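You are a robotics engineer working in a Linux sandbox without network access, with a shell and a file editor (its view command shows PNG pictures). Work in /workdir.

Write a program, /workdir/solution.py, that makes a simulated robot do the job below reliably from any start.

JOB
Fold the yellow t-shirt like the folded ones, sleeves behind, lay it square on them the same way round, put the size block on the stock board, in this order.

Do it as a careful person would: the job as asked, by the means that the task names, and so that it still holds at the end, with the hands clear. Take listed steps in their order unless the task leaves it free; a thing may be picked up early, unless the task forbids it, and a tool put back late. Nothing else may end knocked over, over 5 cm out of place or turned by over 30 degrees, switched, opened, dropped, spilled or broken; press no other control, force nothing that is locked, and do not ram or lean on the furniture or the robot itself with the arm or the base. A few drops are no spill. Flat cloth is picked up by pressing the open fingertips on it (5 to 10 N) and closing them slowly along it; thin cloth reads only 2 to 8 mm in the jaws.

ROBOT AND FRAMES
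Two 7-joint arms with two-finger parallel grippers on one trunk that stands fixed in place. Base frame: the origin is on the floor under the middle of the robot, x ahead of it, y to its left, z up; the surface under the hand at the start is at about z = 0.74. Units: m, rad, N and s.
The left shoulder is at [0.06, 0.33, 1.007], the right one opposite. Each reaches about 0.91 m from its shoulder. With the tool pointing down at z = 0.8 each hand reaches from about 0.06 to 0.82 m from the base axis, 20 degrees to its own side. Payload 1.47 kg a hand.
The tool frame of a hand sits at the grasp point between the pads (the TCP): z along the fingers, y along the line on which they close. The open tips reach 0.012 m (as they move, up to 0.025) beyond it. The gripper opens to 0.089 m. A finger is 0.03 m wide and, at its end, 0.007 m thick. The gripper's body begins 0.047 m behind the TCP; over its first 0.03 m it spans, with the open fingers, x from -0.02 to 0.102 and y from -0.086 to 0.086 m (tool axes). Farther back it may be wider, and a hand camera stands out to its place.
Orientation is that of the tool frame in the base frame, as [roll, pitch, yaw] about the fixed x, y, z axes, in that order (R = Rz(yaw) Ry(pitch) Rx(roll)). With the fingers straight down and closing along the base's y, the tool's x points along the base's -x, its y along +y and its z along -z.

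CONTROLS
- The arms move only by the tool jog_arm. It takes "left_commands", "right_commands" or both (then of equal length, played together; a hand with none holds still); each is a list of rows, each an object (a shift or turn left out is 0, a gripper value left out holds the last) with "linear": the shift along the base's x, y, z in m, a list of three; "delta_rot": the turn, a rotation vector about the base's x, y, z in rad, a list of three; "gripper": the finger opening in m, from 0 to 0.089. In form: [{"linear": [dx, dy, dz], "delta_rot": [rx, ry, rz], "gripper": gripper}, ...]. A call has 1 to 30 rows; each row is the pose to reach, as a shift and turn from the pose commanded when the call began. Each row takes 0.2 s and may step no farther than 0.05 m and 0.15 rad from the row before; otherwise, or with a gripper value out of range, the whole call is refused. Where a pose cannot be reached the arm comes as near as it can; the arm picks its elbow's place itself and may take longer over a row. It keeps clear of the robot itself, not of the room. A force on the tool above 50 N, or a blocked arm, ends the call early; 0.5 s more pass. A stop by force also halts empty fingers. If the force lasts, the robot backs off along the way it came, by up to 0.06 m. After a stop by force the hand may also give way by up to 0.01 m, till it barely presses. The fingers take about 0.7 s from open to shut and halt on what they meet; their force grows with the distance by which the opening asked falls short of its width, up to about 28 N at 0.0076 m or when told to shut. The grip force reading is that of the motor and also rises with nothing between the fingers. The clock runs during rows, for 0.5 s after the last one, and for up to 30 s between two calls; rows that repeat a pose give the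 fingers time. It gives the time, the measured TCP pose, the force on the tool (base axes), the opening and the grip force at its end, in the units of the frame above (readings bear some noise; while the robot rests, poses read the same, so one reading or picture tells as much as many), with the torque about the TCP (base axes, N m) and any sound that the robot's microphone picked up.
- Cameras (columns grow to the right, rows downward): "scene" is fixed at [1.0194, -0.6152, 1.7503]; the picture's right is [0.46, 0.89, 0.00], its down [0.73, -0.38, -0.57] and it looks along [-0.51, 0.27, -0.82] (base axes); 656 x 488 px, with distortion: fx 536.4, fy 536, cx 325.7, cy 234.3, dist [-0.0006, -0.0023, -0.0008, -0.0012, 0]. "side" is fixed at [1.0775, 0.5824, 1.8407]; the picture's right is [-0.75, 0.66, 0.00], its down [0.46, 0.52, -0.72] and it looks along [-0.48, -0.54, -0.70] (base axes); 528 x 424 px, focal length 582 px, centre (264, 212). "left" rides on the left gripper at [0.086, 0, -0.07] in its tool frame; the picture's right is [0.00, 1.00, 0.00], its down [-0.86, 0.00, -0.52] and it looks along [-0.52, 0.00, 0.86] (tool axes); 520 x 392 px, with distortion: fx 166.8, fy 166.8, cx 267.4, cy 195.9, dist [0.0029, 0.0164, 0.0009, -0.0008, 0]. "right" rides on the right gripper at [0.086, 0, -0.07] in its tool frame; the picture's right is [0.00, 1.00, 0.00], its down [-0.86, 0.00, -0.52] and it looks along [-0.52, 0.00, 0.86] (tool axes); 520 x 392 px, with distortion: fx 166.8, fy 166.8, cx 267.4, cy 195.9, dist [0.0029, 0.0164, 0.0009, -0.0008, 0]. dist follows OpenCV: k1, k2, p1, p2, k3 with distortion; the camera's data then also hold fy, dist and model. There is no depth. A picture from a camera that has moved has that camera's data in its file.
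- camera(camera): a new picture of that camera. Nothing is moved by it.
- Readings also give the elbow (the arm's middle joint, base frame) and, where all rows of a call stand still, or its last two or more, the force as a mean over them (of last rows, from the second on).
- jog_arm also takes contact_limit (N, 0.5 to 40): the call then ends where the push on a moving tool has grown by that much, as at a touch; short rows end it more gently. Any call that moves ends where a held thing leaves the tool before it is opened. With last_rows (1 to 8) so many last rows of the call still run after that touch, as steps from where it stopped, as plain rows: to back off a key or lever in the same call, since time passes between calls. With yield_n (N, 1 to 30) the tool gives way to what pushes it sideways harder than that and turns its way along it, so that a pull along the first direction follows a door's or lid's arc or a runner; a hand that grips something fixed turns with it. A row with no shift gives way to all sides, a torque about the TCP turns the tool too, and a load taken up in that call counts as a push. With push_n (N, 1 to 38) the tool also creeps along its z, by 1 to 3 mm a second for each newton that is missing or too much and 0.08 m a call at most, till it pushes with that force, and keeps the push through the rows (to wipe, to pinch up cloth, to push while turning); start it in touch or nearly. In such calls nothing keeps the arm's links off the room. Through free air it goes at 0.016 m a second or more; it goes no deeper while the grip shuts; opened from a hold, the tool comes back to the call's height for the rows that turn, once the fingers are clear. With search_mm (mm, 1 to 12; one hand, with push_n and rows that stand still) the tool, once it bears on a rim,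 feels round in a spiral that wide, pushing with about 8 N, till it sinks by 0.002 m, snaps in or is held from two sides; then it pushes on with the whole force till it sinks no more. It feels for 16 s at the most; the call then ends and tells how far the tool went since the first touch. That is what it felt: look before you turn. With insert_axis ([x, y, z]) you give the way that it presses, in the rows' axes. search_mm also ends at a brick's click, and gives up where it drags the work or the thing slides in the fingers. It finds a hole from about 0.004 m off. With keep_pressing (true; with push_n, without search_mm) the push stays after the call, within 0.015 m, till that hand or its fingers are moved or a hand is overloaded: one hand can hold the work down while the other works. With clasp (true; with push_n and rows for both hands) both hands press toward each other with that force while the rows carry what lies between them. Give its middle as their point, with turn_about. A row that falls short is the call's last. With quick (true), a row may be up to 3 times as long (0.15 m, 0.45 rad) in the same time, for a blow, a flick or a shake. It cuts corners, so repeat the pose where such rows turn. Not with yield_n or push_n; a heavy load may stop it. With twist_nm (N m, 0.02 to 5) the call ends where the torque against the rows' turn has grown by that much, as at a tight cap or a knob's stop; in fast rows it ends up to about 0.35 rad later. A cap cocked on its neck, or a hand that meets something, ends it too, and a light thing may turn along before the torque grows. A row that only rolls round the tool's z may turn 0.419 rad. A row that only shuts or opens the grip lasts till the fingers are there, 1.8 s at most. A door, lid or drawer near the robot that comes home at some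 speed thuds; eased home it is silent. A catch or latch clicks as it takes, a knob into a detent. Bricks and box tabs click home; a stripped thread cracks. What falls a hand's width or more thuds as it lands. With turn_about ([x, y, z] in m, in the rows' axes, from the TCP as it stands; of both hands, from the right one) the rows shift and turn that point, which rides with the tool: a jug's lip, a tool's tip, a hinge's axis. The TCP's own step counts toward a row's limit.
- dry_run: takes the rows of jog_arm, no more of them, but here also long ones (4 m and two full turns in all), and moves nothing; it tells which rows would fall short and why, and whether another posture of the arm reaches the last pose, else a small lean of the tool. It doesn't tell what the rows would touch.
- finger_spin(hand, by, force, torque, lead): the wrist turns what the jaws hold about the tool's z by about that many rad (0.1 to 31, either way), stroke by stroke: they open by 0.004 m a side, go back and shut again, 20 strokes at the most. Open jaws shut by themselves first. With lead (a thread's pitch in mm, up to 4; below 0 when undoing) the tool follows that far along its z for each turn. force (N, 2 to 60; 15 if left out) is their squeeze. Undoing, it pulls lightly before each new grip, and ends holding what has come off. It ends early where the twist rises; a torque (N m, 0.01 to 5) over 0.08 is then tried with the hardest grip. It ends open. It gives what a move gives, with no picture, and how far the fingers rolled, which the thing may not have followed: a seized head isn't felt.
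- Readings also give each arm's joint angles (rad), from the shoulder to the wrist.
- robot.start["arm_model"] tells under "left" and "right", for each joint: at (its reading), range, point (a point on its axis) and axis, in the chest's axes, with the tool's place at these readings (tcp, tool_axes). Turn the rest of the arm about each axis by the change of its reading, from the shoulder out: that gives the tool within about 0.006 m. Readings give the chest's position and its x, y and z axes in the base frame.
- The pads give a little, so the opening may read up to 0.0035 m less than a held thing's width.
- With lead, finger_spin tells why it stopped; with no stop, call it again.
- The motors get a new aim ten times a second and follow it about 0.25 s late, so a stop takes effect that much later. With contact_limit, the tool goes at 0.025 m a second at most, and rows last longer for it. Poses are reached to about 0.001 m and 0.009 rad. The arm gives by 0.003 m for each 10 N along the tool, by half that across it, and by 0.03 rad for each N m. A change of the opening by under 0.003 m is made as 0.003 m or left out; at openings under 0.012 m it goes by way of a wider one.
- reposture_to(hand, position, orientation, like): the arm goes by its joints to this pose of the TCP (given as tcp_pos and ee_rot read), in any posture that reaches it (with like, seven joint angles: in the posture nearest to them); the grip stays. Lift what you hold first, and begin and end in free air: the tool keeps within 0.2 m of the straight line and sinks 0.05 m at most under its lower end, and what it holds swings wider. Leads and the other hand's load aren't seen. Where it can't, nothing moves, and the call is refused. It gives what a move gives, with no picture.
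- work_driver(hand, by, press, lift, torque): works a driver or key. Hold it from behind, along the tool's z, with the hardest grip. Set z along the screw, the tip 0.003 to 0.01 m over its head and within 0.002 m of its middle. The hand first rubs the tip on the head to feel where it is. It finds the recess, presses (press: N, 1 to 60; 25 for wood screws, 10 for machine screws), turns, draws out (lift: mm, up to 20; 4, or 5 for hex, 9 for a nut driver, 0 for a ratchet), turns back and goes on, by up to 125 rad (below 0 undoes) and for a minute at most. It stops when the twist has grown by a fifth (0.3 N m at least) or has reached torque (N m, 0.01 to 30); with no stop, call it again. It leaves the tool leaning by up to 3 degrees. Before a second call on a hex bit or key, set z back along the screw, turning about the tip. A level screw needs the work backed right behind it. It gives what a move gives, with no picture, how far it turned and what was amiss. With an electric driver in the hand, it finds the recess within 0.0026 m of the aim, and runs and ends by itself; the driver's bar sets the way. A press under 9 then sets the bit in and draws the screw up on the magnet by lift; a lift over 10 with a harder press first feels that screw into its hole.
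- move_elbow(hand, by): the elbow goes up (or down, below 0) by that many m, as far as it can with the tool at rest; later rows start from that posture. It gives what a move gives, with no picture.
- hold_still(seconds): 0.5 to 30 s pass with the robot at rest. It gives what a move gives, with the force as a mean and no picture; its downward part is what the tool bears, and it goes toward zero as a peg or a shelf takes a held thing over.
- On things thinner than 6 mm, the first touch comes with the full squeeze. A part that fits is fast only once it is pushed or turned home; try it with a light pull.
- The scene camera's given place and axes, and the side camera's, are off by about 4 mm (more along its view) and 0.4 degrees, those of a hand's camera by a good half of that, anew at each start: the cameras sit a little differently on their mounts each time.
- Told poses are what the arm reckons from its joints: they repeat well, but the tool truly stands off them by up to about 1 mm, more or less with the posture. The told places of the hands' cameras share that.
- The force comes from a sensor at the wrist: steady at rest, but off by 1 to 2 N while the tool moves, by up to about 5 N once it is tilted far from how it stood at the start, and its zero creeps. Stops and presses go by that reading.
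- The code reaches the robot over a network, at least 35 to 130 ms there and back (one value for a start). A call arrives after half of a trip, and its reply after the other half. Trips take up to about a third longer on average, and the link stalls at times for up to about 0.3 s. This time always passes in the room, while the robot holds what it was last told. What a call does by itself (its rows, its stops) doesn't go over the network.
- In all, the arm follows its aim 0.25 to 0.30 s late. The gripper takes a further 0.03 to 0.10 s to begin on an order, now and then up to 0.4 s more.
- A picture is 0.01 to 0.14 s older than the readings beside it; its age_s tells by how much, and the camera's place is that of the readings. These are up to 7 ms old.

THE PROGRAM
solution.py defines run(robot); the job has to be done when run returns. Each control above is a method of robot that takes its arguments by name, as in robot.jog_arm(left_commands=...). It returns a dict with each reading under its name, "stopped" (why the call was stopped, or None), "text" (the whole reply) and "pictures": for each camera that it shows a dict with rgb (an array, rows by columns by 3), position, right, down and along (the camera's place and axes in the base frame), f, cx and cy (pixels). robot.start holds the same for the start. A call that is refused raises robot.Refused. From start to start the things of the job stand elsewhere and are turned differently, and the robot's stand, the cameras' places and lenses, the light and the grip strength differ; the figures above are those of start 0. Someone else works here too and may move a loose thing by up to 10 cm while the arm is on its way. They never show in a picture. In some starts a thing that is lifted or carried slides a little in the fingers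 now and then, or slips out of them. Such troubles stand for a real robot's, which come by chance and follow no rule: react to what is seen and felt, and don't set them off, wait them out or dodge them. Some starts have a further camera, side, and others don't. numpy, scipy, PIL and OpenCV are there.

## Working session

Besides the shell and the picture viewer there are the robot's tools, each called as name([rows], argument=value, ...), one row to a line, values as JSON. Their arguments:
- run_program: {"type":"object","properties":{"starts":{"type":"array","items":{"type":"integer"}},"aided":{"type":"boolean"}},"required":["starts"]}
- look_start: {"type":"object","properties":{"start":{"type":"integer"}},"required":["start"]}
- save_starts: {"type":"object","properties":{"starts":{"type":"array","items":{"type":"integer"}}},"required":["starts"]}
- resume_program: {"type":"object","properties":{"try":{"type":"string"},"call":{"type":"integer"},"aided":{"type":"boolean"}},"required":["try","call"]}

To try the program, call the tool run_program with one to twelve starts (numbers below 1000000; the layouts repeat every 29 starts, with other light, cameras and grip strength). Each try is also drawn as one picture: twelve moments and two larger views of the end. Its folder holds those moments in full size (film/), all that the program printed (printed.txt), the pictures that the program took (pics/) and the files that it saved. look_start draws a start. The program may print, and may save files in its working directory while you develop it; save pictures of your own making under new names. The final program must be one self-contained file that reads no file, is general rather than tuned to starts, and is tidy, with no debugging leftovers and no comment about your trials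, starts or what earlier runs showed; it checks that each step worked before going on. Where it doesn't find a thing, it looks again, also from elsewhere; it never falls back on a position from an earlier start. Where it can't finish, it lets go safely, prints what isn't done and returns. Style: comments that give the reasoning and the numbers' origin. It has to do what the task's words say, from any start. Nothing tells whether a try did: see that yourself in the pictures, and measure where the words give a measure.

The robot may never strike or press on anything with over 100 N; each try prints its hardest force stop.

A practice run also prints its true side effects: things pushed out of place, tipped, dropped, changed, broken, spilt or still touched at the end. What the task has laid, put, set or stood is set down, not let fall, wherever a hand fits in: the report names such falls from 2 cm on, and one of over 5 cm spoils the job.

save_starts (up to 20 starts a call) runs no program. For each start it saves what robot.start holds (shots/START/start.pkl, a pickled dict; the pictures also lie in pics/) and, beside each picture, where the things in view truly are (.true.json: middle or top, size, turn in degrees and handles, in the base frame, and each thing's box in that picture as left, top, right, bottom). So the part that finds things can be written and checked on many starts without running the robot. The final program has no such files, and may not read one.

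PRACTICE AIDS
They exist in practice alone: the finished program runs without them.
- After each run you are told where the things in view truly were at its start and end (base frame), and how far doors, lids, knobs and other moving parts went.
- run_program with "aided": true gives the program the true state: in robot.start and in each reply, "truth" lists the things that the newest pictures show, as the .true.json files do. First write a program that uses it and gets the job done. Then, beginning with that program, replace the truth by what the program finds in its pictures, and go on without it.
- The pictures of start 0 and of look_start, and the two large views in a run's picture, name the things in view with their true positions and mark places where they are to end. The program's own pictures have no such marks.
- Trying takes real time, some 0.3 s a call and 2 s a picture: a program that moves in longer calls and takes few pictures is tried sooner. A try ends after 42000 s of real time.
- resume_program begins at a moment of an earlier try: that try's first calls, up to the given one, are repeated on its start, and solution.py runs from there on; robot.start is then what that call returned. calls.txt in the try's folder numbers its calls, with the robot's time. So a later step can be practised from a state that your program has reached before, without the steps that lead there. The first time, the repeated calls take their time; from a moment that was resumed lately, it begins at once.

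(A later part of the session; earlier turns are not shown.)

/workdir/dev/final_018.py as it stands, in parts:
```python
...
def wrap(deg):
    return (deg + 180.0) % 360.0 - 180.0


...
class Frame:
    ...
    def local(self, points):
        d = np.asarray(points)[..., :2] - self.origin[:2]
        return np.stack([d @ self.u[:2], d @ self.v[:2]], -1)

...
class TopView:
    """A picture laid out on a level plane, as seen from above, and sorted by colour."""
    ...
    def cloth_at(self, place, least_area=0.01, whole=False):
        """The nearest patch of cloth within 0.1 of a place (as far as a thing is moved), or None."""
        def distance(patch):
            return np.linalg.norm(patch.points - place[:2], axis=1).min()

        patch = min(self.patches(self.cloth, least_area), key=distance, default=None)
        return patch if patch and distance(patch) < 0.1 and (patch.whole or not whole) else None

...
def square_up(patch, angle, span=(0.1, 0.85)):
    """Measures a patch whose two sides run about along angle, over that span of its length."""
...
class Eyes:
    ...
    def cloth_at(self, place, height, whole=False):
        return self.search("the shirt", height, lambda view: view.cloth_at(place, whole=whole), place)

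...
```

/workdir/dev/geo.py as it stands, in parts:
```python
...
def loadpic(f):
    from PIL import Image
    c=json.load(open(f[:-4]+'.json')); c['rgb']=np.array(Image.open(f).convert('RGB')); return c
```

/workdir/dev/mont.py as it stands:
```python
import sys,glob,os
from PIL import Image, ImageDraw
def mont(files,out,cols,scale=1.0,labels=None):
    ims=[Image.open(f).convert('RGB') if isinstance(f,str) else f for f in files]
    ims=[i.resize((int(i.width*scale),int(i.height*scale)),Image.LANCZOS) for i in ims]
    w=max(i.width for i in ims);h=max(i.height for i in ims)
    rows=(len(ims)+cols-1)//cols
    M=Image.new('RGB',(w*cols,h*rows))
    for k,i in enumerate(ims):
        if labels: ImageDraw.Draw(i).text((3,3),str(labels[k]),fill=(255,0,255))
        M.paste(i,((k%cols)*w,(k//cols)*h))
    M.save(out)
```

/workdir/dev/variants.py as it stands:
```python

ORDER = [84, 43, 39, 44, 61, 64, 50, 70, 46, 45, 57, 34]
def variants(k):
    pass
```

```bash
cd /workdir; sed -n 721,1172p solution.py
```

```text
            arms.lift(["right"], 0.05)
            if touched:
                self.measure_pile(place)
                return frame
        raise GiveUp("the pile is not where it shows")

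    def measure_pile(self, place):
        # The outline is that of the top shirt's rounded edge, half its thickness under the top.
        patch = self.eyes.close_up(place, self.pile_height - 0.011, 0.34)
        self.pile = square_up(patch, 0.0, (0.1, 0.75))
        self.pile_width = np.median(self.pile.widths)

    def find_open(self, before, aim):
        """The open shirt's frame after a slide, which it may have followed fully, partly or not."""
        self.patch = self.eyes.cloth_at(aim.origin, OPEN)
        edge, tree = self.patch.edge, cKDTree(self.outline)
        fits = [match(self.outline, edge, before.toward(aim, share)) for share in (1, 0.5, 0)]
        return min(fits, key=lambda frame: tree.query(frame.local(edge))[0].mean())

    def find_by_far_half(self, guess, patch):
        """The shirt's frame from its far half alone, while the near one is lifted or folded."""
        self.patch = patch
        return match(self.outline, patch.edge[guess.local(patch.edge)[:, 1] > 0], guess)

    def find_folded(self, guess, height):
        found = square_up(self.eyes.cloth_at(guess.origin, height, whole=True), guess.angle)
        return found

    def correct_scene(self, shift):
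        self.eyes.offset += shift
        self.edge += shift[0]

    # ---- the sides

    def turning_spots(self, now, goal):
        """Where the hands press to turn the open shirt.

        Cloth follows a pull but buckles before a push, so the best spots are the shoulder and the
        hem corner that lead the turn, at 45 and 225 degrees from the collar. The sleeve makes the
        first matter more. They give way where a hand would come within 0.17 of the other arm or
        over 0.8 from its shoulder.
        """
        lead = 1 if wrap(goal.angle - now.angle) > 0 else -1

        def spots(bearings):
            # 0.155 from the middle, but a finger's width inside the side seams.
            rays = {h: heading(lead * bearing)[:2] for h, bearing in zip(HANDS, bearings)}
            widest = self.hem[1] - 0.035
            return {h: ray / max(1 / 0.155, abs(ray[1]) / widest) for h, ray in rays.items()}

        def cost(bearings):
            amiss = 0
            for frame in (now, goal):
                tips = {h: frame.at(*spot) for h, spot in spots(bearings).items()}
                farthest = max(apart(tips[h], self.arms.shoulder[h]) for h in HANDS)
                amiss += max(0.17 - self.arms.clearance(tips), 0) + max(farthest - 0.8, 0)
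            return ((bearings[0] - 225) / 45) ** 2 + ((bearings[1] - 45) / 20) ** 2 + amiss / 0.01

        return spots(min(product(range(165, 300, 5), range(0, 90, 5)), key=cost))

    def turn_sideways(self, frame):
        """Turns the open shirt until its collar points to the right."""
        # The near sleeve stays 0.03 inside the table's edge. A little to the right of the lane
        # there is room for the left hand between the hem and the bin.
        goal = Frame((self.edge + self.sleeve[1] + 0.03, self.lane - 0.035), 270)
        for _ in range(5):
            spin = wrap(goal.angle - frame.angle)
            if abs(spin) < 7 and apart(goal.origin, frame.origin) < 0.03:
                return frame
            # Beyond some 50 degrees at a stroke one hand would get in front of the other.
            stage = Frame(goal.origin, frame.angle + spin / (abs(spin) // 53 + 1))
            self.fingers.slide(frame, stage, self.turning_spots(frame, stage), 0.05, OPEN + 0.001)
            frame = self.find_open(frame, stage)
        raise GiveUp("the shirt does not turn on the table")

    def fold_side(self, frame, side, creases):
        """Folds the near side (-1) or the far one (1) over by its hem corner and its sleeve's tip.

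        creases tell for each hand how far from the middle the fold is to be. Gives the shirt's
        frame and whether the flap got to its place.
        """
        arms, fingers = self.arms, self.fingers
        # The whole finger is on the hem. Held by its tip, not its cuff, the sleeve stays flat.
        # An edge narrower than 0.03 is too stiff to curl up between the fingers.
        spots = {"left": np.array([self.hem[0] + HALF_FINGER + 0.002, side * self.hem[1]]),
                 "right": np.array([self.sleeve[0] - 0.006, side * self.sleeve[1]])}
        grips = {h: Grip(frame.at(*spots[h]), side * frame.v, 0.031, 90) for h in HANDS}
        fingers.hover(grips)
        shifts = []
        for hand, grip in grips.items():
            close = TopView(self.eyes.picture(hand), OPEN, grip.edge, 0.09).cloth_at(grip.edge, 0.002)
            before = self.patch.edge[abs(self.patch.edge - grip.edge[:2]).max(1) < 0.09]
            if close and min(len(close.edge), len(before)) > 40:
                seen = match(self.outline, close.edge, frame, turning=False)
                expected = match(self.outline, before, frame, turning=False)
                shifts.append(seen.origin - expected.origin)
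                grips[hand] = grip._replace(edge=seen.at(*spots[hand]))
        shift = np.mean(shifts, 0) if shifts else np.zeros(3)
        if self.eyes.moved(frame.origin) or np.linalg.norm(shift) > CAMERA_ERROR:
            return frame, False
        self.correct_scene(shift)
        frame = frame.shifted(shift)

        fingers.pinch(grips)
        held = {h: spots[h] + frame.local(arms.tip(h)) - frame.local(grips[h].edge) for h in HANDS}
        if side < 0:
            # Drawing the shirt near brings its far side within reach. It also pulls out ridges, as
            # the corners go to the places that they have in the flat outline.
            x = max(NEAREST + 0.01 - held["right"][1], self.edge + creases["right"] + 0.02)
            frame = Frame((x, frame.origin[1]), frame.angle)
            kept = fingers.drag({h: frame.at(*held[h]) for h in HANDS}, 0.027)
            patch = kept and self.eyes.scene(OPEN).cloth_at(frame.origin)
            if not patch:
                fingers.let_go(HANDS, side * frame.v)
                return frame, False
            frame = self.find_by_far_half(frame, patch)
        # Each held point goes to its mirror image in the crease, just above the layers there.
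        ends = {h: frame.at(u, 2 * side * creases[h] - v, 0.015) for h, (u, v) in held.items()}
        done = fingers.fold_over(ends, rise=0.8, tilt=25)
        fingers.let_go(HANDS, (-side if done else side) * frame.v, wipe=0.02)
        return frame, done

    def fold_sides(self, frame):
        """Folds the open shirt into a strip as wide as the pile, and gives that strip."""
        # A crease is a roll and takes up cloth, more so at the sleeve, where it holds more layers.
        half = self.pile_width / 2
        creases = half + np.array([-0.002, 0.014])
        for _ in range(3):
            frame, done = self.fold_side(self.turn_sideways(frame), -1, dict(zip(HANDS, creases)))
            patch = self.eyes.cloth_at(frame.origin, OPEN + 0.001)
            frame = self.find_by_far_half(frame, patch)
            near = -sides(frame, patch.points, -0.45 * self.length, 0.35 * self.length)[:, 1]
            if done and np.median(near) < half + TOLERANCE:
                break
        else:
            raise GiveUp("the near side does not stay folded")
        # The far crease makes up for half of the near one's error: the width and the collar's
        # place share it. A roll shows about 0.005 farther out to the slanting scene camera, and
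        # the shoulders' half, which arches on top of the bundle, needs 0.008 more than the hem's.
        wanted = half + np.array([0.003, 0.011])
        creases -= 0.5 * np.clip([near[:4].mean(), near[-4:].mean()] - wanted, -0.02, 0.02)
        for _ in range(3):
            frame, done = self.fold_side(frame, 1, dict(zip(HANDS, creases)))
            strip = self.find_folded(frame, STRIP)
            if done and np.median(strip.widths) < self.pile_width + 2 * TOLERANCE:
                return strip
            frame = self.find_by_far_half(frame, strip.patch)
        raise GiveUp("the far side does not stay folded")

    # ---- the fold in half

    def turn_strip(self, strip):
        """Turns the strip until its collar points at the robot, and measures it there."""
        # The collar ends 0.03 inside the table's edge, and 0.1 to the left, where the left hand
        # gets at it too.
        x, shoulder = self.edge + 0.03 + self.length / 2, self.arms.shoulder["left"]
        halfway, goal = Frame((x - 0.03, self.lane - 0.03), 225), Frame((x, self.lane + 0.10), 180)
        for _ in range(5):
            frame, end = strip.frame, strip.length / 2
            stage = halfway if abs(wrap(frame.angle - goal.angle)) > 65 else goal
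            # Each hand presses on the flap on its own side, the right one near the collar. A long
            # free end lags and kinks, so the left one goes as near to the hem as its arm reaches.
            for u in np.linspace(0.095 - end, -0.05, 9):
                spots = {"left": (u, -0.045), "right": (end - 0.062, 0.06)}
                if max(apart(f.at(*spots["left"]), shoulder) for f in (frame, stage)) < 0.83:
                    break
            self.fingers.slide(frame, stage, spots, 0.03, STRIP + 0.001)
            strip = self.find_folded(stage, STRIP)
            spin = wrap(goal.angle - strip.frame.angle)
            if abs(spin) < 12 and apart(goal.origin, strip.frame.origin) < 0.05:
                return strip
        raise GiveUp("the strip does not turn on the table")

    @staticmethod
    def shoulder_grips(frame, corners):
        """Grips at the strip's top corners, outside the collar and the sleeves' seams."""
        # The hands' cameras point away from each other and the hands lean apart by 8 degrees;
        # then their bodies are clear of each other down to 0.068 on either side of the middle.
        middle = (corners["right"][1] + corners["left"][1]) / 2
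        spread = max(corners["right"][1] - middle - HALF_FINGER - 0.004, 0.068)
        return {h: Grip(frame.at(corners[h][0] + 0.006, middle + side * spread), frame.u, 0.044,
                        180 - 90 * side, STRIP, 8) for h, side in zip(HANDS, (-1, 1))}

    def fold_half(self, strip):
        """Lays the shoulders on the hem. Tells whether they got there."""
        arms, fingers = self.arms, self.fingers
        frame = square_up(strip.patch, strip.frame.angle, (0.45, 0.9)).frame
        toward = {"left": (0.6, -1), "right": (0.6, 1)}
        rough = {h: corner(frame.local(strip.patch.points), toward[h]) for h in HANDS}
        fingers.hover(self.shoulder_grips(frame, rough))
        corners = dict(rough)
        for hand in HANDS:
            place = frame.at(*rough[hand])
            close = TopView(self.eyes.picture(hand), OPEN + 0.001, place, 0.05).cloth_at(place, 0.0005)
            if close:
                corners[hand] = corner(frame.local(close.points), toward[hand])
        shift = frame.at(*np.mean([corners[h] - rough[h] for h in HANDS], 0)) - frame.origin
        if self.eyes.moved(frame.origin) or np.linalg.norm(shift) > CAMERA_ERROR:
            return False
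        self.correct_scene(shift)

        fingers.pinch(self.shoulder_grips(frame, corners))
        held = {h: frame.local(arms.tip(h)) for h in HANDS}
        # The strip is drawn near, which pulls it straight and brings its hem within reach;
        # the crease to be stays 0.04 inside the table's edge.
        pull = min(frame.origin[0] - self.edge - 0.04, min(arms.tip(h)[0] for h in HANDS) - NEAREST)
        kept = fingers.drag({h: arms.tip(h) + pull * frame.u for h in HANDS}, 0.045)
        patch = kept and self.eyes.scene(STRIP).cloth_at(frame.origin)
        if not patch:
            fingers.let_go(HANDS, frame.u)
            return False
        u, v = frame.local(patch.points).T
        hem = u[abs(v) < 0.05].min()
        middle = sides(frame, patch.points, hem + 0.01, hem + 0.1)[:, 1:].mean()
        top, centre = np.mean(list(corners.values()), 0)
        # The corners go onto the hem's, 0.002 wider on each side so that the collar lies taut, and
        # 0.003 to the left, as the pull onto the pile draws the top half that much to the right.
        ends = {h: frame.at(hem + top - u, middle + v - centre + np.sign(v) * 0.002 - 0.003, 2 * BUNDLE)
                for h, (u, v) in held.items()}
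        done = fingers.fold_over(ends, rise=0.7, tilt=0, lean=8)
        fingers.let_go(HANDS, -frame.u if done else frame.u, wipe=0.028)
        return done

    def fold(self):
        found = self.fold_sides(self.survey())
        for _ in range(3):
            strip = self.turn_strip(found)
            done = self.fold_half(strip)
            found = self.find_folded(strip.frame, BUNDLE)
            if done and found.length < self.pile.length + 2 * TOLERANCE:
                self.bundle = Frame(found.frame.origin, found.frame.angle - 180)
                return
        raise GiveUp("the shirt does not stay folded in half")

    # ---- onto the pile

    def carry(self, bundle):
        """Draws the bundle onto the pile by its right edge's middle. Tells whether it got there."""
        arms, start = self.arms, bundle.frame
        # The collar's end, with the sleeves in it, lags by 2 degrees; the aim is turned against that.
        pile = Frame(self.pile.frame.origin, self.pile.frame.angle - 2)
        grips = {"right": Grip(start.at(0, -np.median(bundle.widths) / 2), -start.v, 0.034, 180, 0.010)}
        self.fingers.hover(grips)
        if self.eyes.moved(start.origin):
            return False
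        self.fingers.pinch(grips, push=8)
        # The held point goes to the same place on the pile, and 0.004 on for the sag behind it.
        u, v = start.local(arms.tip("right")) - (0, 0.004)
        rot = upright(180 + pile.angle)
        rim, low = self.pile_width / 2, self.pile_height + BUNDLE + 0.004

        def over(rise):
            return pile.at(u, v + 0.9 * max(rise - 0.005, 0), low + rise), rot, None

        # Lifted clear, the bundle would fall open, so its far edge trails on the table. Slid over
        # the pile, it would take the top shirt along, so the hand first rises until half of it
        # hangs, and then comes down at a slant that rolls it out on the pile.
        way = [(start.at(u, v, 0.04), None, None),
               (pile.at(u, rim + 0.12, self.pile_height + 0.008), rot, None),
               (pile.at(u, rim + 0.01, low + 0.05), rot, None), over(0.08)]
        kept = (arms.move({"right": way}, step=0.028)
                and arms.move({"right": [over(0.005), over(0)]}, step=0.02)
                and not self.fingers.empty(["right"]))
        # The inner finger stays put while the jaws open: a stroke would shift the top half.
        release = [(0.011, 0.002, 0.025), *[(0.018, 0.004, 0.04)] * 3,
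                   (0.027, 0.03, 0.04), (0.027, 0.08, 0.04)]
        arms.move({"right": [(arms.tip("right") - out * pile.v + height * UP, None, opening)
                             for out, height, opening in release]})
        return kept

    def pat_down(self):
        """Pats the shirt on the pile down to its own thickness, going straight down and up."""
        arms, pile = self.arms, self.pile.frame
        # The pinched edge and the fold stand up the most. The fingers stay 0.03 inside the edges.
        u, v = self.pile.length / 2 - 0.03, self.pile_width / 2 - 0.03
        spots = [(0, -v), (u / 2, -v), (-u / 2, -v), (-u, -v), (-u, 0), (-u, v), (0, 0), (0, v)]
        way = [(pile.at(*spot, self.pile_height + height), upright(180 + pile.angle), 0.02)
               for spot in spots for height in (0.05, BUNDLE, BUNDLE, 0.05)]
        arms.fly({"right": way[0]})
        arms.move({"right": way[1:]}, step=0.02)

    def lay_on_pile(self):
        def off_pile(patch):
            return apart(patch.points.mean(0), self.pile.frame.origin)

        self.arms.stand_aside("left")
        for _ in range(3):
            self.measure_pile(self.pile.frame.origin)
            bundle = square_up(self.eyes.close_up(self.bundle.origin, BUNDLE, 0.3), self.bundle.angle)
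            if self.carry(bundle):
                break
            # Moved or slipped out, it can be taken again if it lies on the table, apart from the pile.
            patch = self.eyes.search("the shirt", BUNDLE, lambda view: max(
                view.patches(view.cloth, 0.02), key=off_pile, default=None))
            if off_pile(patch) < self.pile_width:
                break
            self.bundle = Frame(patch.points.mean(0), bundle.frame.angle)
        else:
            raise GiveUp("the folded shirt does not stay in the fingers")
        self.pat_down()
        self.check_stack()

    def check_stack(self):
        """Compares the stack from above with the pile as it was, and prints what is amiss."""
        pile = self.pile
        patch = self.eyes.close_up(pile.frame.origin, self.pile_height + BUNDLE, 0.36)
        now, before = pile.frame.local(patch.points), pile.frame.local(pile.patch.points)
        off = max(abs(now.max(0) - before.max(0)).max(), abs(now.min(0) - before.min(0)).max())
        if off > 3 * TOLERANCE:
            raise GiveUp("the shirt lies partly beside the pile")
        # A pinch up there would take the shirt below along, so a smaller fault is only reported.
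        if off > TOLERANCE:
            print(f"Not done well: an edge of the shirt is {off:.3f} m off the pile's.")
        # Front up and the same way round, its print (in square mm) lies over that of the shirt below.
        above, below = patch.holes, pile.patch.holes
        if len(below) > 500 and (len(above) < 250 or apart(above.mean(0), below.mean(0)) > 0.045):
            print("Not done well: the shirt does not lie the same way round as the pile.")


# --------------------------------------------------------------------------- the block

class Block:
    """Puts the size block on the board."""

    def __init__(self, arms, eyes):
        self.arms, self.eyes = arms, eyes

    @staticmethod
    def seen_in(view, edge):
        """The block's place in a view: a red patch on the table, about 0.05 by 0.03. Or None."""
        places = [p.points.mean(0) for p in view.patches(view.red, 0.0007) if p.area < 0.005]
        return next((on_table(place) for place in places if place[0] > edge), None)

    def free_spot(self, pile):
        """The frame on the board's near end that is farthest from its edges and from the shirts."""
        def roomiest(view):
            room = cv2.distanceTransform(view.wood.astype(np.uint8), cv2.DIST_L2, 5) * view.step
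            u, v = np.moveaxis(pile.frame.local(view.xy), 2, 0)
            # Of equal places the one in line with the pile; other wood, as the bin, is farther off.
            score = np.where(np.hypot(u, v) < pile.length, room - 0.1 * abs(v), 0)
            best = np.unravel_index(score.argmax(), score.shape)
            return view.xy[best] if room[best] > 0.02 else None

        # The pile hides that end from the scene camera, so the hand looks first.
        place = pile.frame.at(-pile.length / 2, 0)
        spot = roomiest(TopView(self.eyes.from_above("right", place, 0.34), 0.005, place, 0.2, 0.002))
        if spot is None:
            spot = self.eyes.search("a free place on the board", 0.005, roomiest)
        return Frame(spot, pile.frame.angle)

    def plan_grip(self, hand, place):
        """From a close picture: the block's middle, the tool's rotation and the width. Or None."""
        cam = self.eyes.from_above(hand, place, 0.24)
        # The outline includes a little of the block's sides, hence a plane just under its top.
        view = TopView(cam, BLOCK - 0.003, place, 0.15)
        found = view.patches(view.red, 0.0007, gap=9)
        if not found:
            return None
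        centre, size, angle = cv2.minAreaRect(found[0].points.astype(np.float32) * 1000)
        centre = on_table(np.array(centre) / 1000)
        rim = TopView(cam, 0.05, centre, 0.12, 0.002)
        walls = np.vstack([p.points for p in rim.patches(rim.wood, 0.001)] + [np.zeros((1, 2))])
        outward, choices = angle_of(self.arms.outward(hand, centre)), []
        for width, closing in zip(np.array(size) / 1000, (angle, angle + 90)):
            facing = outward + (closing - outward) % 180 - 90
            # The open fingers need 0.035 ahead and behind and 0.055 on each side, clear of the bin.
            ahead, beside = Frame(centre, facing).local(walls).T
            room = np.maximum(abs(ahead) - 0.035, abs(beside) - width / 2 - 0.055).min()
            # A lean of 20 degrees or more keeps the hand's body above the bin and the pile.
            for lean in range(20, 42, 2):
                rot = leaning(heading(facing), lean) @ upright(180 + facing)
                if self.arms.reaches(hand, centre + 0.03 * UP, rot):
                    choices.append((min(room, 0.01) - 0.1 * width, facing, rot, width))
                    break
        return (centre, *max(choices, key=lambda c: c[0])[1:]) if choices else None

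    def move(self, hand, place, goal):
        """Takes the block and sets it down at a frame. Tells whether the fingers got hold of it."""
        arms = self.arms
        plan = self.plan_grip(hand, place)
        if plan is None:
            return False
        centre, facing, rot, width = plan
        arms.fly({hand: (centre + 0.07 * UP, rot, width + 0.02)})
        # A last look, in case it has been moved meanwhile; the jaws have 0.01 to spare on each side.
        view = TopView(self.eyes.picture(hand), BLOCK / 2, centre, 0.04)
        if not view.red.any() or apart(view.xy[view.red].mean(0), centre) > 0.012:
            return False
        arms.move({hand: [(centre + (BLOCK + 0.013) * UP, rot, None)]})
        # A touch above half of its height is the block's top; a lower one is what it lies on.
        low = 0.004 + tip_drop(rot)
        if arms.touch_down(hand, low) and arms.tip(hand)[2] > TABLE + low + BLOCK / 2:
            return False
        arms.move({hand: [(arms.tip(hand), None, 0.0)] * 2}, step=1)
        if abs(arms.width(hand) - width) > 0.009:
            arms.move({hand: [(arms.tip(hand), None, width + 0.02)] * 2}, step=1)
            return False
        # 0.008 under its width is the full grip, and tip() stays true to the opening.
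        arms.opening[hand] = arms.width(hand) - 0.008
        # It is lifted no more than the board's edge needs, and goes along the front of the bin and
        # onto the board from the side.
        low = arms.tip(hand)[2] - TABLE
        final = turn(UP, goal.angle - facing) @ rot
        lifted = centre + (low + 0.014) * UP
        kept = arms.move({hand: [(lifted, rot, None),
                                 (lifted - 0.04 * arms.outward(hand, centre), rot, None),
                                 (goal.at(0, 0.2, low + 0.016), final, None),
                                 (goal.at(0, 0, low + 0.018), final, None)]})
        if kept:
            arms.touch_down(hand, low - 0.002)
        opened = [(arms.tip(hand), None, width + 0.016)] * 3
        arms.move({hand: [*opened, (arms.tip(hand) + 0.06 * UP - 0.01 * goal.u, None, None)]})
        return True

    def put_on_board(self, pile, edge):
        spot, near_board = self.free_spot(pile), None
        for _ in range(6):
            place, near_board = near_board, None
            if place is None:
                place = self.eyes.search("the size block", BLOCK / 2, lambda v: self.seen_in(v, edge))
            if apart(place, self.arms.shoulder["right"]) > 0.77:
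                # Beyond the right hand's reach: the left one first sets it down between the arms.
                self.move("left", place, Frame((place[0] - 0.03, -0.05), 0))
                self.arms.stand_aside("left")
            elif self.move("right", place, spot):
                cam = self.eyes.from_above("right", spot.origin, 0.28)
                near_board = self.seen_in(TopView(cam, BLOCK, spot.origin, 0.15), edge)
                # The free end is about 0.085 long, so within 0.018 all of the block is on the board.
                if near_board is not None and apart(near_board, spot.origin) < 0.018:
                    return
        raise GiveUp("the size block does not get to the board")


# ----------------------------------------------------------------------------- the job

def run(robot):
    arms = Arms(robot)
    eyes = Eyes(arms)
    shirt, block = Shirt(arms, eyes), Block(arms, eyes)
    steps = [("fold the shirt", shirt.fold),
             ("lay it on the pile", shirt.lay_on_pile),
             ("put the size block on the board", lambda: block.put_on_board(shirt.pile, shirt.edge))]
    for index, (_, step) in enumerate(steps):
        try:
            step()
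        except Exception as trouble:  # Whatever went wrong, the hands still have to let go.
            print(f"Not done: {', '.join(name for name, _ in steps[index:])} ({trouble}).")
            break
    try:
        arms.retire()
    except (GiveUp, robot.Refused) as trouble:
        print(f"Not done: take the hands clear ({trouble}).")
```

```bash
cd /workdir; ls runs | tail -14; for d in runs/018_*; do echo "== $d"; cat $d/printed.txt | tail -5; done; cat dev/onpile.py | head -60; cat dev/widths.py
```

```text
017_start167
017_start169
018_start204
018_start206
018_start213
018_start215
018_start216
018_start218
018_start220
018_start222
018_start226
018_start228
018_start229
018_start230
== runs/018_start204
== runs/018_start206
== runs/018_start213
== runs/018_start215
== runs/018_start216
== runs/018_start218
== runs/018_start220
== runs/018_start222
== runs/018_start226
== runs/018_start228
== runs/018_start229
== runs/018_start230
Not done well: an edge of the shirt is 0.028 m off the pile's.
"""onpile.py RUN start...: hand-camera pictures over the pile after the lay-down (K=-1 last, -2 the one before; BUNDLE=1) -> dev/m2.png"""
import sys,glob,os,re; sys.path.insert(0,'/workdir/dev')
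from mont import mont
from geo import *
from PIL import Image
run=sys.argv[1]; ims=[];labs=[]
for K in eval(os.environ.get('K','-1')+','):
  for st in sys.argv[2:]:
    d=f'/workdir/runs/{run}_start{st}'; C=[(f,loadpic(f)) for f in sorted(glob.glob(f'{d}/pics/*_right.png'))[1:]]
    b=[t for t in truth(int(st)%29) if t['name']=='stock board'][0]; a=np.radians(b['yaw']+90); U=np.array([np.cos(a),np.sin(a)]); W=np.array([-U[1],U[0]])
    pc=np.array(b.get('top',b.get('centre'))[:2])+0.036*U+0.002*W
    over=[(f,c) for f,c in C if np.linalg.norm(np.array(c['position'][:2])-pc)<0.045 and c['position'][2]>1.09]
    bund=[(f,c) for f,c in C if abs(c['position'][2]-1.04)<0.006 and c['position'][1]>pc[1]+0.2]
    res=float(os.environ.get('RES',0.001))
    for f,c in (bund[-1:] if os.environ.get('BUNDLE') else over[K:][:1]):
        x,y=c['position'][:2] if os.environ.get('BUNDLE') else pc
        if os.environ.get('BUNDLE'): im=ortho(c,0.755,x-0.15,x+0.15,y-0.13,y+0.13,res)
        else:
            B=(x-0.16,x+0.15,y-0.15,y+0.13); im=ortho(c,0.797,*B,res).copy()
            for su in(-1,1):
                for sv in(-1,1):
                    p=pc+su*0.1145*U+sv*0.0945*W; cv2.circle(im,(int((B[3]-p[1])/res),int((B[1]-p[0])/res)),2,(0,0,255),-1)
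        ims.append(Image.fromarray(im)); labs.append(f'{st}/{os.path.basename(f)[:3]}')
mont(ims,'/workdir/dev/m2.png',6,labels=labs)
"""widths.py RUN...: re-measures pile, creases, strip and bundle from the saved pictures (runs >= 017)."""
import sys,glob,importlib.util; sys.path.insert(0,'/workdir/dev')
from geo import *
sp=importlib.util.spec_from_file_location('sol','/workdir/dev/final_018.py'); m=importlib.util.module_from_spec(sp); sp.loader.exec_module(m)
V=lambda f,h:m.TopView(loadpic(f),h,(0.62,-0.25),(0.42,0.72),0.002)
print('            pile | hem sleeve | near: hem mid sh | far: hem mid sh | strip hem mid sh | bundle | cam')
for run in sys.argv[1:]:
  for d in sorted(glob.glob(f'/workdir/runs/{run}_start*')):
    st=int(d.split('start')[1]); fs=sorted(glob.glob(d+'/pics/*_scene.png')); rs=sorted(glob.glob(d+'/pics/*_right.png'))
    c=loadpic(rs[1]); p=np.array(c['position']); pile=m.square_up(m.TopView(c,0.035,p,0.25).cloth_at(p),0,(0.1,0.75))
    v=V(fs[1],.003); P=v.patches(v.cloth,0.09)[0]; F,L=m.open_shirt(P); O=F.local(P.outline); y=F.origin[1]
    both=np.c_[O[:,0],abs(O[:,1])]; sl,hem=m.corner(both,(.15,1)),m.corner(both,(-1,1))
    g=m.Frame((0.5,y-0.035),270); P=V(fs[10],.004).cloth_at(g.origin); g=m.Frame((P.points[:,0].max()-sl[1],y-0.035),270)
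    for _ in range(2): g=m.match(O,P.edge[g.local(P.edge)[:,1]>0],g)
    near=-m.sides(g,P.points,-0.45*L,0.35*L)[:,1]
    P=V(fs[12],.006).cloth_at(g.origin); S=m.sides(g,P.points,-0.45*L,0.35*L); W=S[:,2]-S[:,1]
    c=loadpic(rs[6]); p=np.array(c['position']); B=m.square_up(m.TopView(c,0.012,p,0.25).cloth_at(p),0)
    t=lambda a:'%3d %3d %3d'%tuple(1000*a.reshape(3,4).mean(1))
    print(run,st,'%2d  %3d | %3d %3d |'%(st%29,1000*np.median(pile.widths),1000*hem[1],1000*sl[1]),t(near),'|',t(W-near),'|',t(W),'| %3d |'%(1000*np.median(B.widths)),np.round(loadpic(fs[0])['position'],2))
```

```bash
cd /workdir; python3 dev/widths.py 017 018; cat dev/sv.py; ls runs/018_start230/pics | grep -v json | tr '\n' ' '
```

```text
            pile | hem sleeve | near: hem mid sh | far: hem mid sh | strip hem mid sh | bundle | cam
017 145  0  182 | 161 260 |  97 101 102 |  90  93  95 | 187 194 198 | 182 | [ 1.53 -0.49  1.83]
017 146  1  183 | 161 254 |  97 105 104 |  88  91  92 | 186 196 197 | 191 | [1.14 0.31 1.52]
017 147  2  183 | 163 258 | 107 107 103 |  80  87  91 | 188 195 195 | 192 | [1.05 0.21 1.67]
017 149  4  182 | 162 253 | 110 113 110 |  80  88  91 | 191 201 201 | 194 | [ 1.31 -0.19  1.56]
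017 152  7  182 | 160 259 | 100 104 106 |  82  86  84 | 183 190 190 | 186 | [ 1.19 -0.78  1.44]
017 153  8  183 | 160 258 | 104 107 106 |  84  85  88 | 189 193 194 | 188 | [1.29 0.16 1.42]
017 154  9  180 | 164 259 | 101 102 101 |  80  83  85 | 181 185 186 | 184 | [0.9  0.26 1.67]
017 156 11  179 | 163 257 | 113 110 110 |  75  80  84 | 188 191 194 | 175 | [ 1.69 -0.23  1.61]
017 163 18  181 | 163 259 |  91  96  98 |  88  89  90 | 180 186 189 | 181 | [ 0.83 -1.02  1.55]
017 165 20  180 | 162 257 | 100 100 100 |  88  92  95 | 189 192 195 | 184 | [ 1.19 -0.01  1.63]
017 167 22  184 | 162 259 |  98 103 102 |  90  93  96 | 188 196 198 | 187 | [ 1.31 -0.4   1.52]
017 169 24  182 | 161 258 | 104 105 104 |  82  87  90 | 186 193 194 | 183 | [ 1.31 -0.18  1.54]
018 204  1  183 | 162 258 | 100 104 101 |  81  87  89 | 181 191 190 | 187 | [ 0.84 -0.98  1.6 ]
018 206  3  181 | 162 257 |  98 102 103 |  83  84  86 | 181 187 189 | 182 | [ 1.1  -0.89  1.44]
018 213 10  181 | 163 261 | 101 102 102 |  88  85  85 | 190 187 188 | 180 | [ 1.28 -0.21  1.55]
018 215 12  181 | 162 256 | 106 104 100 |  90  94  97 | 197 199 197 | 198 | [0.9  0.45 1.53]
018 216 13  179 | 164 258 |  95  97  96 |  89  94  94 | 184 191 191 | 181 | [1.01 0.34 1.55]
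018 218 15  181 | 160 256 |  99  98  98 |  92  93  91 | 191 191 190 | 187 | [ 1.18 -0.01  1.6 ]
018 220 17  178 | 162 255 |  97 102 103 |  91  90  92 | 188 192 195 | 179 | [ 1.27 -0.69  1.48]
018 222 19  183 | 162 255 |  98 105 102 |  90  93  96 | 189 198 198 | 190 | [ 1.15 -0.38  1.7 ]
018 226 23  181 | 161 253 | 105 112 113 |  80  84  88 | 185 197 202 | 193 | [ 1.34 -0.04  1.44]
018 228 25  181 | 163 257 | 101 105 107 |  82  85  88 | 183 191 195 | 188 | [1.03 0.38 1.59]
018 229 26  178 | 161 254 |  91  97  99 |  93  94  93 | 184 191 192 | 187 | [ 1.11 -0.43  1.74]
018 230 27  186 | 161 255 | 100 110 115 |  85  91  94 | 185 202 209 | 210 | [1.22 0.08 1.58]
"""sv.py RUN cam idx[,idx..] start... : the idx-th pictures of a camera as top views -> dev/m2.png. env BOX RES Z COLS RAW"""
import sys,glob,os; sys.path.insert(0,'/workdir/dev')
from mont import mont
from geo import *
from PIL import Image
run,cam,idx=sys.argv[1:4]; idx=[int(k) for k in idx.split(',')]
box=eval(os.environ.get('BOX','(0.26,0.86,-0.33,0.30)')); res=float(os.environ.get('RES',0.0016)); z=float(os.environ.get('Z',0.745))
ims=[];labs=[]
for st in sys.argv[4:]:
    d=f'/workdir/runs/{run}_start{st}'; fs=sorted(glob.glob(f'{d}/pics/*_{cam}.png'))
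    T=truth(int(st)%29); y0=[t for t in T if t['name']=='yellow t-shirt'][0]['centre'][1]; x0=0
    if os.environ.get('PILE'): b=[t for t in T if t['name']=='stock board'][0]; x0,y0=b.get('top',b.get('centre'))[:2]; x0+=0.036
    for k in idx:
        if k>=len(fs): ims.append(Image.new('RGB',(10,10))); labs.append(''); continue
        c=loadpic(fs[k])
        if os.environ.get('RAW'):
            im=Image.fromarray(c['rgb']); cr=eval(os.environ['RAW']); im=im.crop(cr[:4]); im=im.resize((int(im.width*cr[4]),int(im.height*cr[4])),Image.LANCZOS)
        else:
            B=(box[0]+x0,box[1]+x0,box[2]+y0,box[3]+y0); a=ortho(c,z,*B,res).copy()
            for x in np.arange(0.2,1.05,0.1):
                for y in np.arange(-1.0,0.35,0.1): cv2.circle(a,(int(round((B[3]-y)/res)),int(round((B[1]-x)/res))),1,(0,255,255),-1)
            im=Image.fromarray(a)
        ims.append(im); labs.append(f'{st}/{os.path.basename(fs[k])[:3]} #{k}')
mont(ims,'/workdir/dev/m2.png',int(os.environ.get('COLS',4)),labels=labs)
000_left.png 000_right.png 000_scene.png 000_side.png 002_scene.png 003_scene.png 007_scene.png 013_right.png 016_scene.png 022_scene.png 024_scene.png 030_scene.png 032_left.png 033_right.png 034_scene.png 039_scene.png 044_scene.png 046_left.png 047_right.png 048_scene.png 055_scene.png 057_scene.png 063_scene.png 065_scene.png 071_scene.png 073_left.png 074_right.png 075_scene.png 080_scene.png 085_scene.png 088_right.png 091_right.png 094_scene.png 108_right.png 110_right.png 113_scene.png 115_right.png 117_right.png 127_right.png 
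```

```bash
cd /workdir; COLS=4 RES=0.0014 python3 dev/sv.py 018 scene 6,8,9,10,12,14,16,19 230; cp dev/m2.png dev/m3.png; BUNDLE=1 python3 dev/onpile.py 018 230 215 226 216; cp dev/m2.png dev/m4.png;  K=-2,-1 python3 dev/onpile.py 018 230 215 226
```

```text
(no output)
```

View /workdir/dev/m3.png

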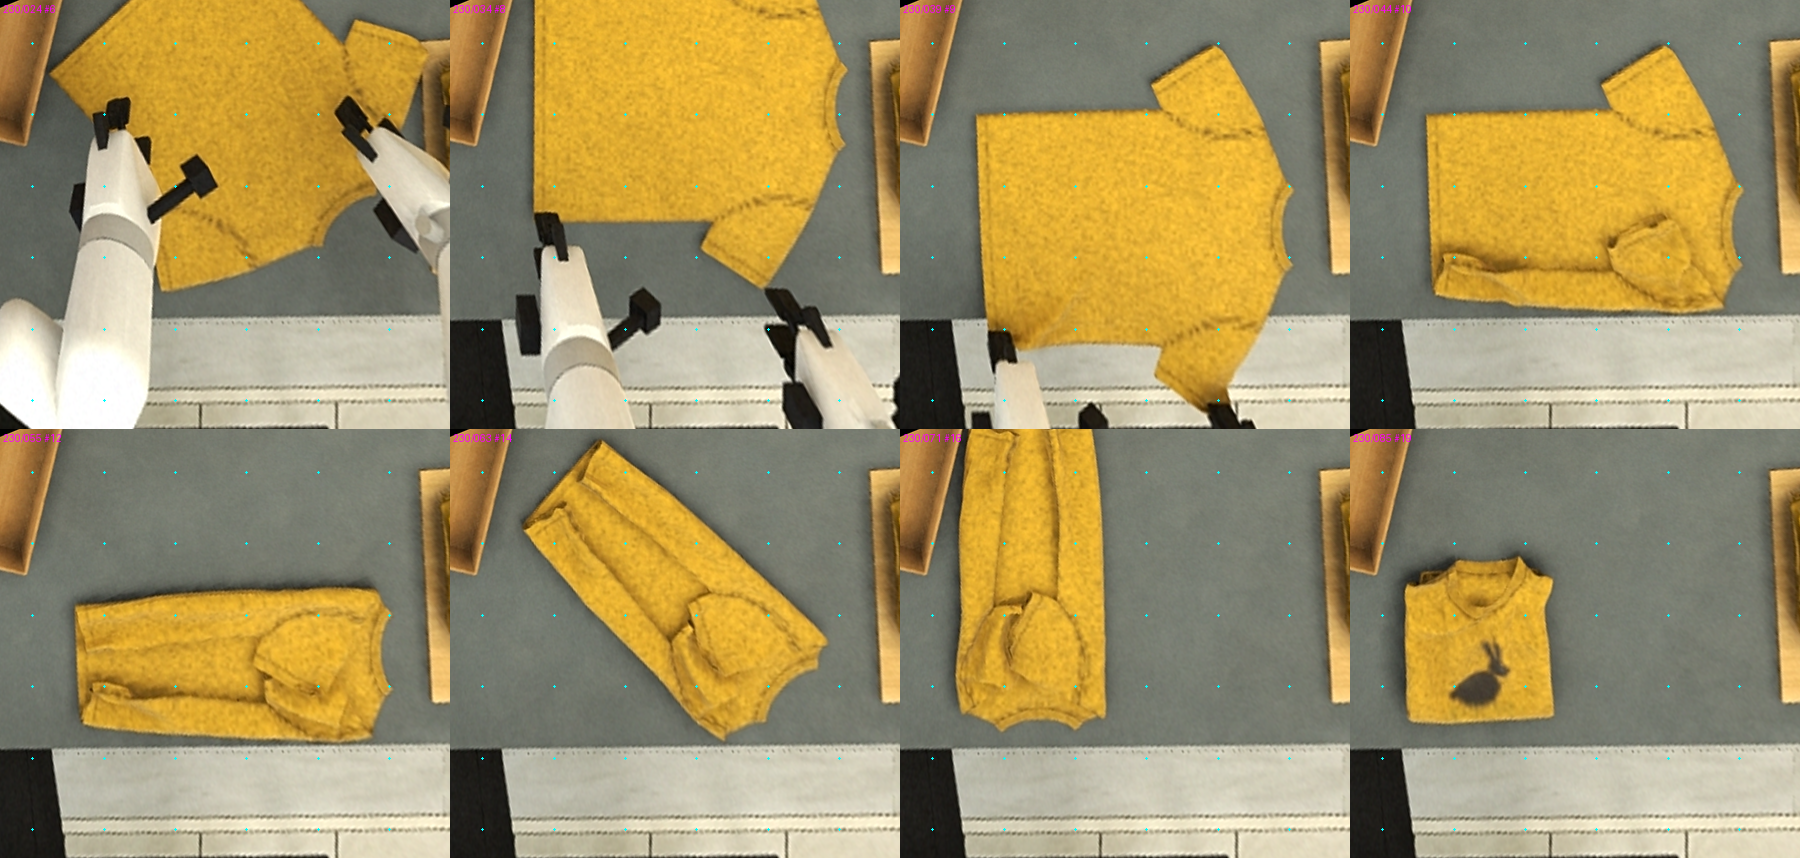

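View /workdir/dev/m4.png

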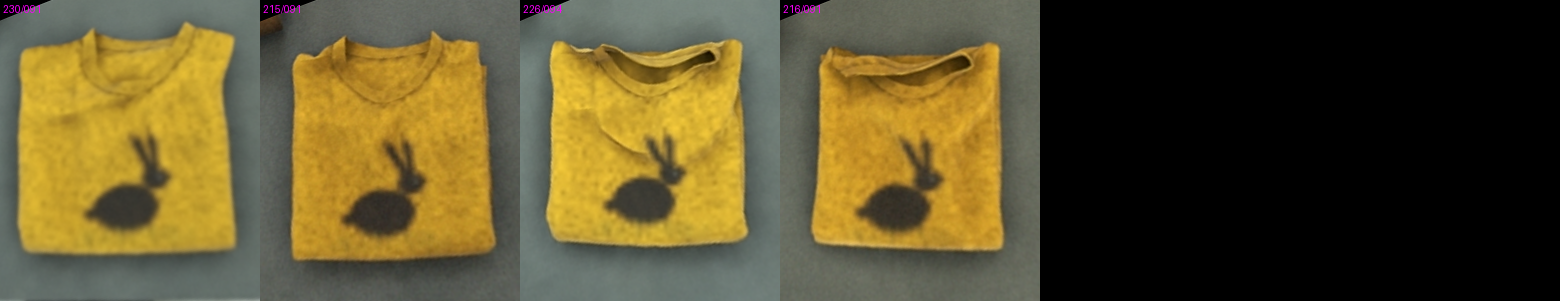

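View /workdir/dev/m2.png

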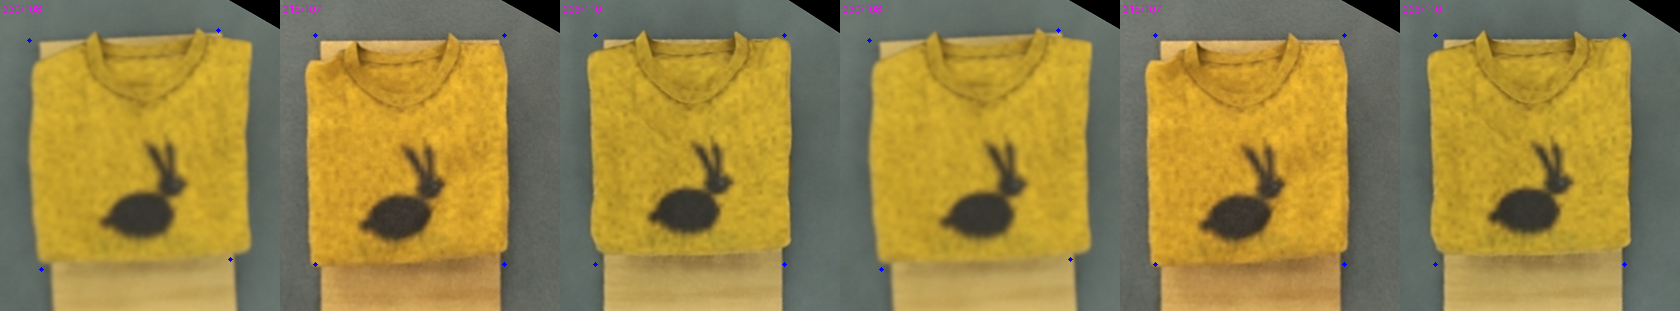

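```bash
cd /workdir; ls runs/018_start230; cat > dev/margins.py <<'EOF'
"""margins.py RUN...: outer sizes of bundle and stack against the pile's, in mm."""
import sys,glob,importlib.util; sys.path.insert(0,'/workdir/dev')
from geo import *
sp=importlib.util.spec_from_file_location('sol','/workdir/dev/final_018.py'); m=importlib.util.module_from_spec(sp); sp.loader.exec_module(m)
rows=[]
print('          pile L W | bundle dL dW(max) dW(med) | stack: far near left right | turn')
for run in sys.argv[1:]:
  for d in sorted(glob.glob(f'/workdir/runs/{run}_start*')):
    st=int(d.split('start')[1]); C=[loadpic(f) for f in sorted(glob.glob(d+'/pics/*_right.png'))[1:]]
    try:
        c=C[0]; p=np.array(c['position']); pile=m.square_up(m.TopView(c,0.035,p,0.25).cloth_at(p),0,(0.1,0.75)); pc=pile.frame.origin
        over=[c for c in C if np.linalg.norm(np.array(c['position'][:2])-pc[:2])<0.045 and c['position'][2]>1.09]
        bund=[c for c in C if abs(c['position'][2]-1.04)<0.008 and c['position'][1]>pc[1]+0.2]
        c=bund[-1]; p=np.array(c['position']); B=m.square_up(m.TopView(c,0.012,p,0.25).cloth_at(p),0)
        c=over[-1]; S=m.TopView(c,0.058,pc,0.25).cloth_at(pc)
        P=pile.frame.local(pile.patch.points); b=B.frame.local(B.patch.points); s=pile.frame.local(S.points)
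        r=np.r_[np.ptp(P,axis=0),np.ptp(b,axis=0)-np.ptp(P,axis=0),np.median(B.widths)-np.median(pile.widths),
                s[:,0].max()-P[:,0].max(),P[:,0].min()-s[:,0].min(),s[:,1].max()-P[:,1].max(),P[:,1].min()-s[:,1].min()]*1000
        r=np.r_[r,m.wrap(m.square_up(S,pile.frame.angle).frame.angle-pile.frame.angle)]
        rows.append(r); print(run,'%3d  %3.0f %3.0f | %3.0f %3.0f %3.0f | %3.0f %3.0f %3.0f %3.0f | %4.1f'%(st,*r))
    except Exception as e: print(run,st,'?',repr(e))
R=np.array(rows); print('mean',R.mean(0).round(1)); print('sd  ',R.std(0).round(1))
EOF
python3 dev/margins.py 012 016 017 018
```

```text
calls.txt
film
film.png
pics
printed.txt
solution.py
          pile L W | bundle dL dW(max) dW(med) | stack: far near left right | turn
012  30  221 183 |  -2  11   4 |   2   1   7   6 |  0.5
012  39  221 183 | -17  -2  -2 |   3  -3   6  -3 |  0.0
012  51  222 183 |  -3   9   3 |  -1   4   9   8 |  3.8
012  52  224 186 | -12  11  10 |   4  -7   8   8 | -1.1
012  61  222 185 |  -6  12   8 |   2  -3  11   7 |  1.1
012  64  220 181 |   3   5   2 |   4  -0   5   3 | -1.0
012  65  223 185 |  -4  11   4 |   3   0   7   5 |  2.3
012  67  219 183 | -18  11   4 |   2  -2   6  12 |  4.0
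012  70  219 183 |  -2  11   7 |   6  -7   9  14 | -3.9
012  71  223 185 |   5  13   7 |  -0   1   5  12 |  2.0
012  78  220 183 |  -4  11   8 |  -2  -1   8  10 | -0.8
012  84  223 185 |   4   9   6 |   8  -9  11   5 | -3.3
016  34  223 184 |  -6  10   5 |   4  -5  10   2 | -0.1
016  39  221 183 |   0   4   4 |  -1   5   8  -2 |  1.2
016  43  225 186 | -20   8   3 |   6   0   9   5 |  3.2
016  44  223 185 |   5   5   5 |   0   4   4   0 | -1.4
016  45  222 186 |  -0  17   8 |   6  -2   6   9 |  0.3
016  46  224 186 | -16   7   2 |  10  -9  10  -0 |  1.1
016  50  222 185 |   2  14  11 |  -2   2  13   2 | -1.8
016  57  223 184 |  -0  13   3 |  -1   4  10   1 |  1.0
016  61  223 185 |  -3  11   5 |   0   0   7   8 | -0.0
016  64  219 181 |  -1   9   1 |   3   2   6   0 |  0.4
016  70  219 183 |   3  13   5 |   3   1   6   9 |  0.2
016  84  223 185 |  -0   9   6 |   1  -1  11   0 |  1.3
017 145  223 185 |   4   8  -0 |   3   2   5   5 |  0.1
017 146  224 186 |  -5  14   8 |   3   0   5  13 | -3.1
017 147  225 186 |   2  10   9 |   2  -0   6   6 | -2.0
017 149  224 187 |   5  19  11 |   5  -0  12  11 | -3.4
017 152  223 185 |  -9   3   4 |  -3  -0   6   1 |  2.6
017 153  225 186 |   4  12   5 |   2   1  10   4 | -1.6
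017 154  220 183 |   9   4   4 |  -3   9   8   4 |  1.7
017 156  219 181 |   0   1  -3 |   4   5   6  -1 |  1.3
017 163  223 184 |  -7   7  -1 |   1  -4  10   6 | -3.5
017 165  221 185 |  -2   7   3 |   3  -1   6  12 | -2.2
017 167  226 187 |  -7   7   3 |   4  -2   2  13 | -0.5
017 169  223 185 | -17   4   1 |   4  -2  12  -7 |  0.7
018 204  225 186 |   0   6   3 |  -2   2   1  10 | -1.3
018 206  223 184 |   1   2   1 |   0   4   5   3 |  1.1
018 213  223 186 | -11  -3  -1 |   8  -2   1   1 | -0.2
018 215  224 185 |   1  19  16 |   2  -0   7   8 | -0.9
018 216  221 183 | -15   9   1 |   4  -6   4   5 |  0.8
018 218  223 185 | -16  10   5 |   9  -7   8  11 |  1.4
018 220  219 183 |   2   9   0 |   1   1  10   3 | -3.5
018 222  224 187 |  -1  11   7 |   1  -1   7  11 |  1.6
018 226  222 184 | -15  16  11 |   6  -6   8   9 | -0.9
018 228  223 184 | -11  14   7 |  -3   2  10   8 |  1.7
018 229  220 182 |  -2  11   8 |  -0   1   6   9 | -1.5
018 230  228 190 |  -1  30  24 |   6  -4  10  27 | -3.8
mean [ 2.224e+02  1.845e+02 -3.900e+00  9.600e+00  5.200e+00  2.500e+00
 -8.000e-01  7.400e+00  6.100e+00 -1.000e-01]
sd   [2.  1.8 7.3 5.5 4.7 3.  3.7 2.7 5.6 2. ]
```

```bash
cd /workdir; cat dev/build.sh; grep -n "A crease is a roll" -A3 dev/steps.py; grep -n "makes up for half" -A5 dev/steps.py; grep -n "def find_folded" -A5 dev/steps.py
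```

```text
#!/bin/sh
# build.sh [final]
cd /workdir
if [ "$1" = final ]; then cat dev/core.py dev/steps.py | grep -v '#DEV$' > solution.py
else cat dev/core.py dev/steps.py dev/devtail.py dev/variants.py > solution.py; fi
298:        # A crease is a roll and takes up cloth, more so at the sleeve, where it holds more layers.
299-        half = self.pile_width / 2
300-        creases = half + np.array([-0.002, 0.014])
301-        for _ in range(3):
311:        # The far crease makes up for half of the near one's error: the width and the collar's
312-        # place share it. A roll shows about 0.005 farther out to the slanting scene camera, and
313-        # the shoulders' half, which arches on top of the bundle, needs 0.008 more than the hem's.
314-        wanted = half + np.array([0.003, 0.011])
315-        creases -= 0.5 * np.clip([near[:4].mean(), near[-4:].mean()] - wanted, -0.02, 0.02)
316-        for _ in range(3):
195:    def find_folded(self, guess, height):
196-        found = square_up(self.eyes.cloth_at(guess.origin, height, whole=True), guess.angle)
197-        LOG("folded", guess, found.frame, found.length, found.widths)  #DEV
198-        return found
199-
200-    def correct_scene(self, shift):
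```

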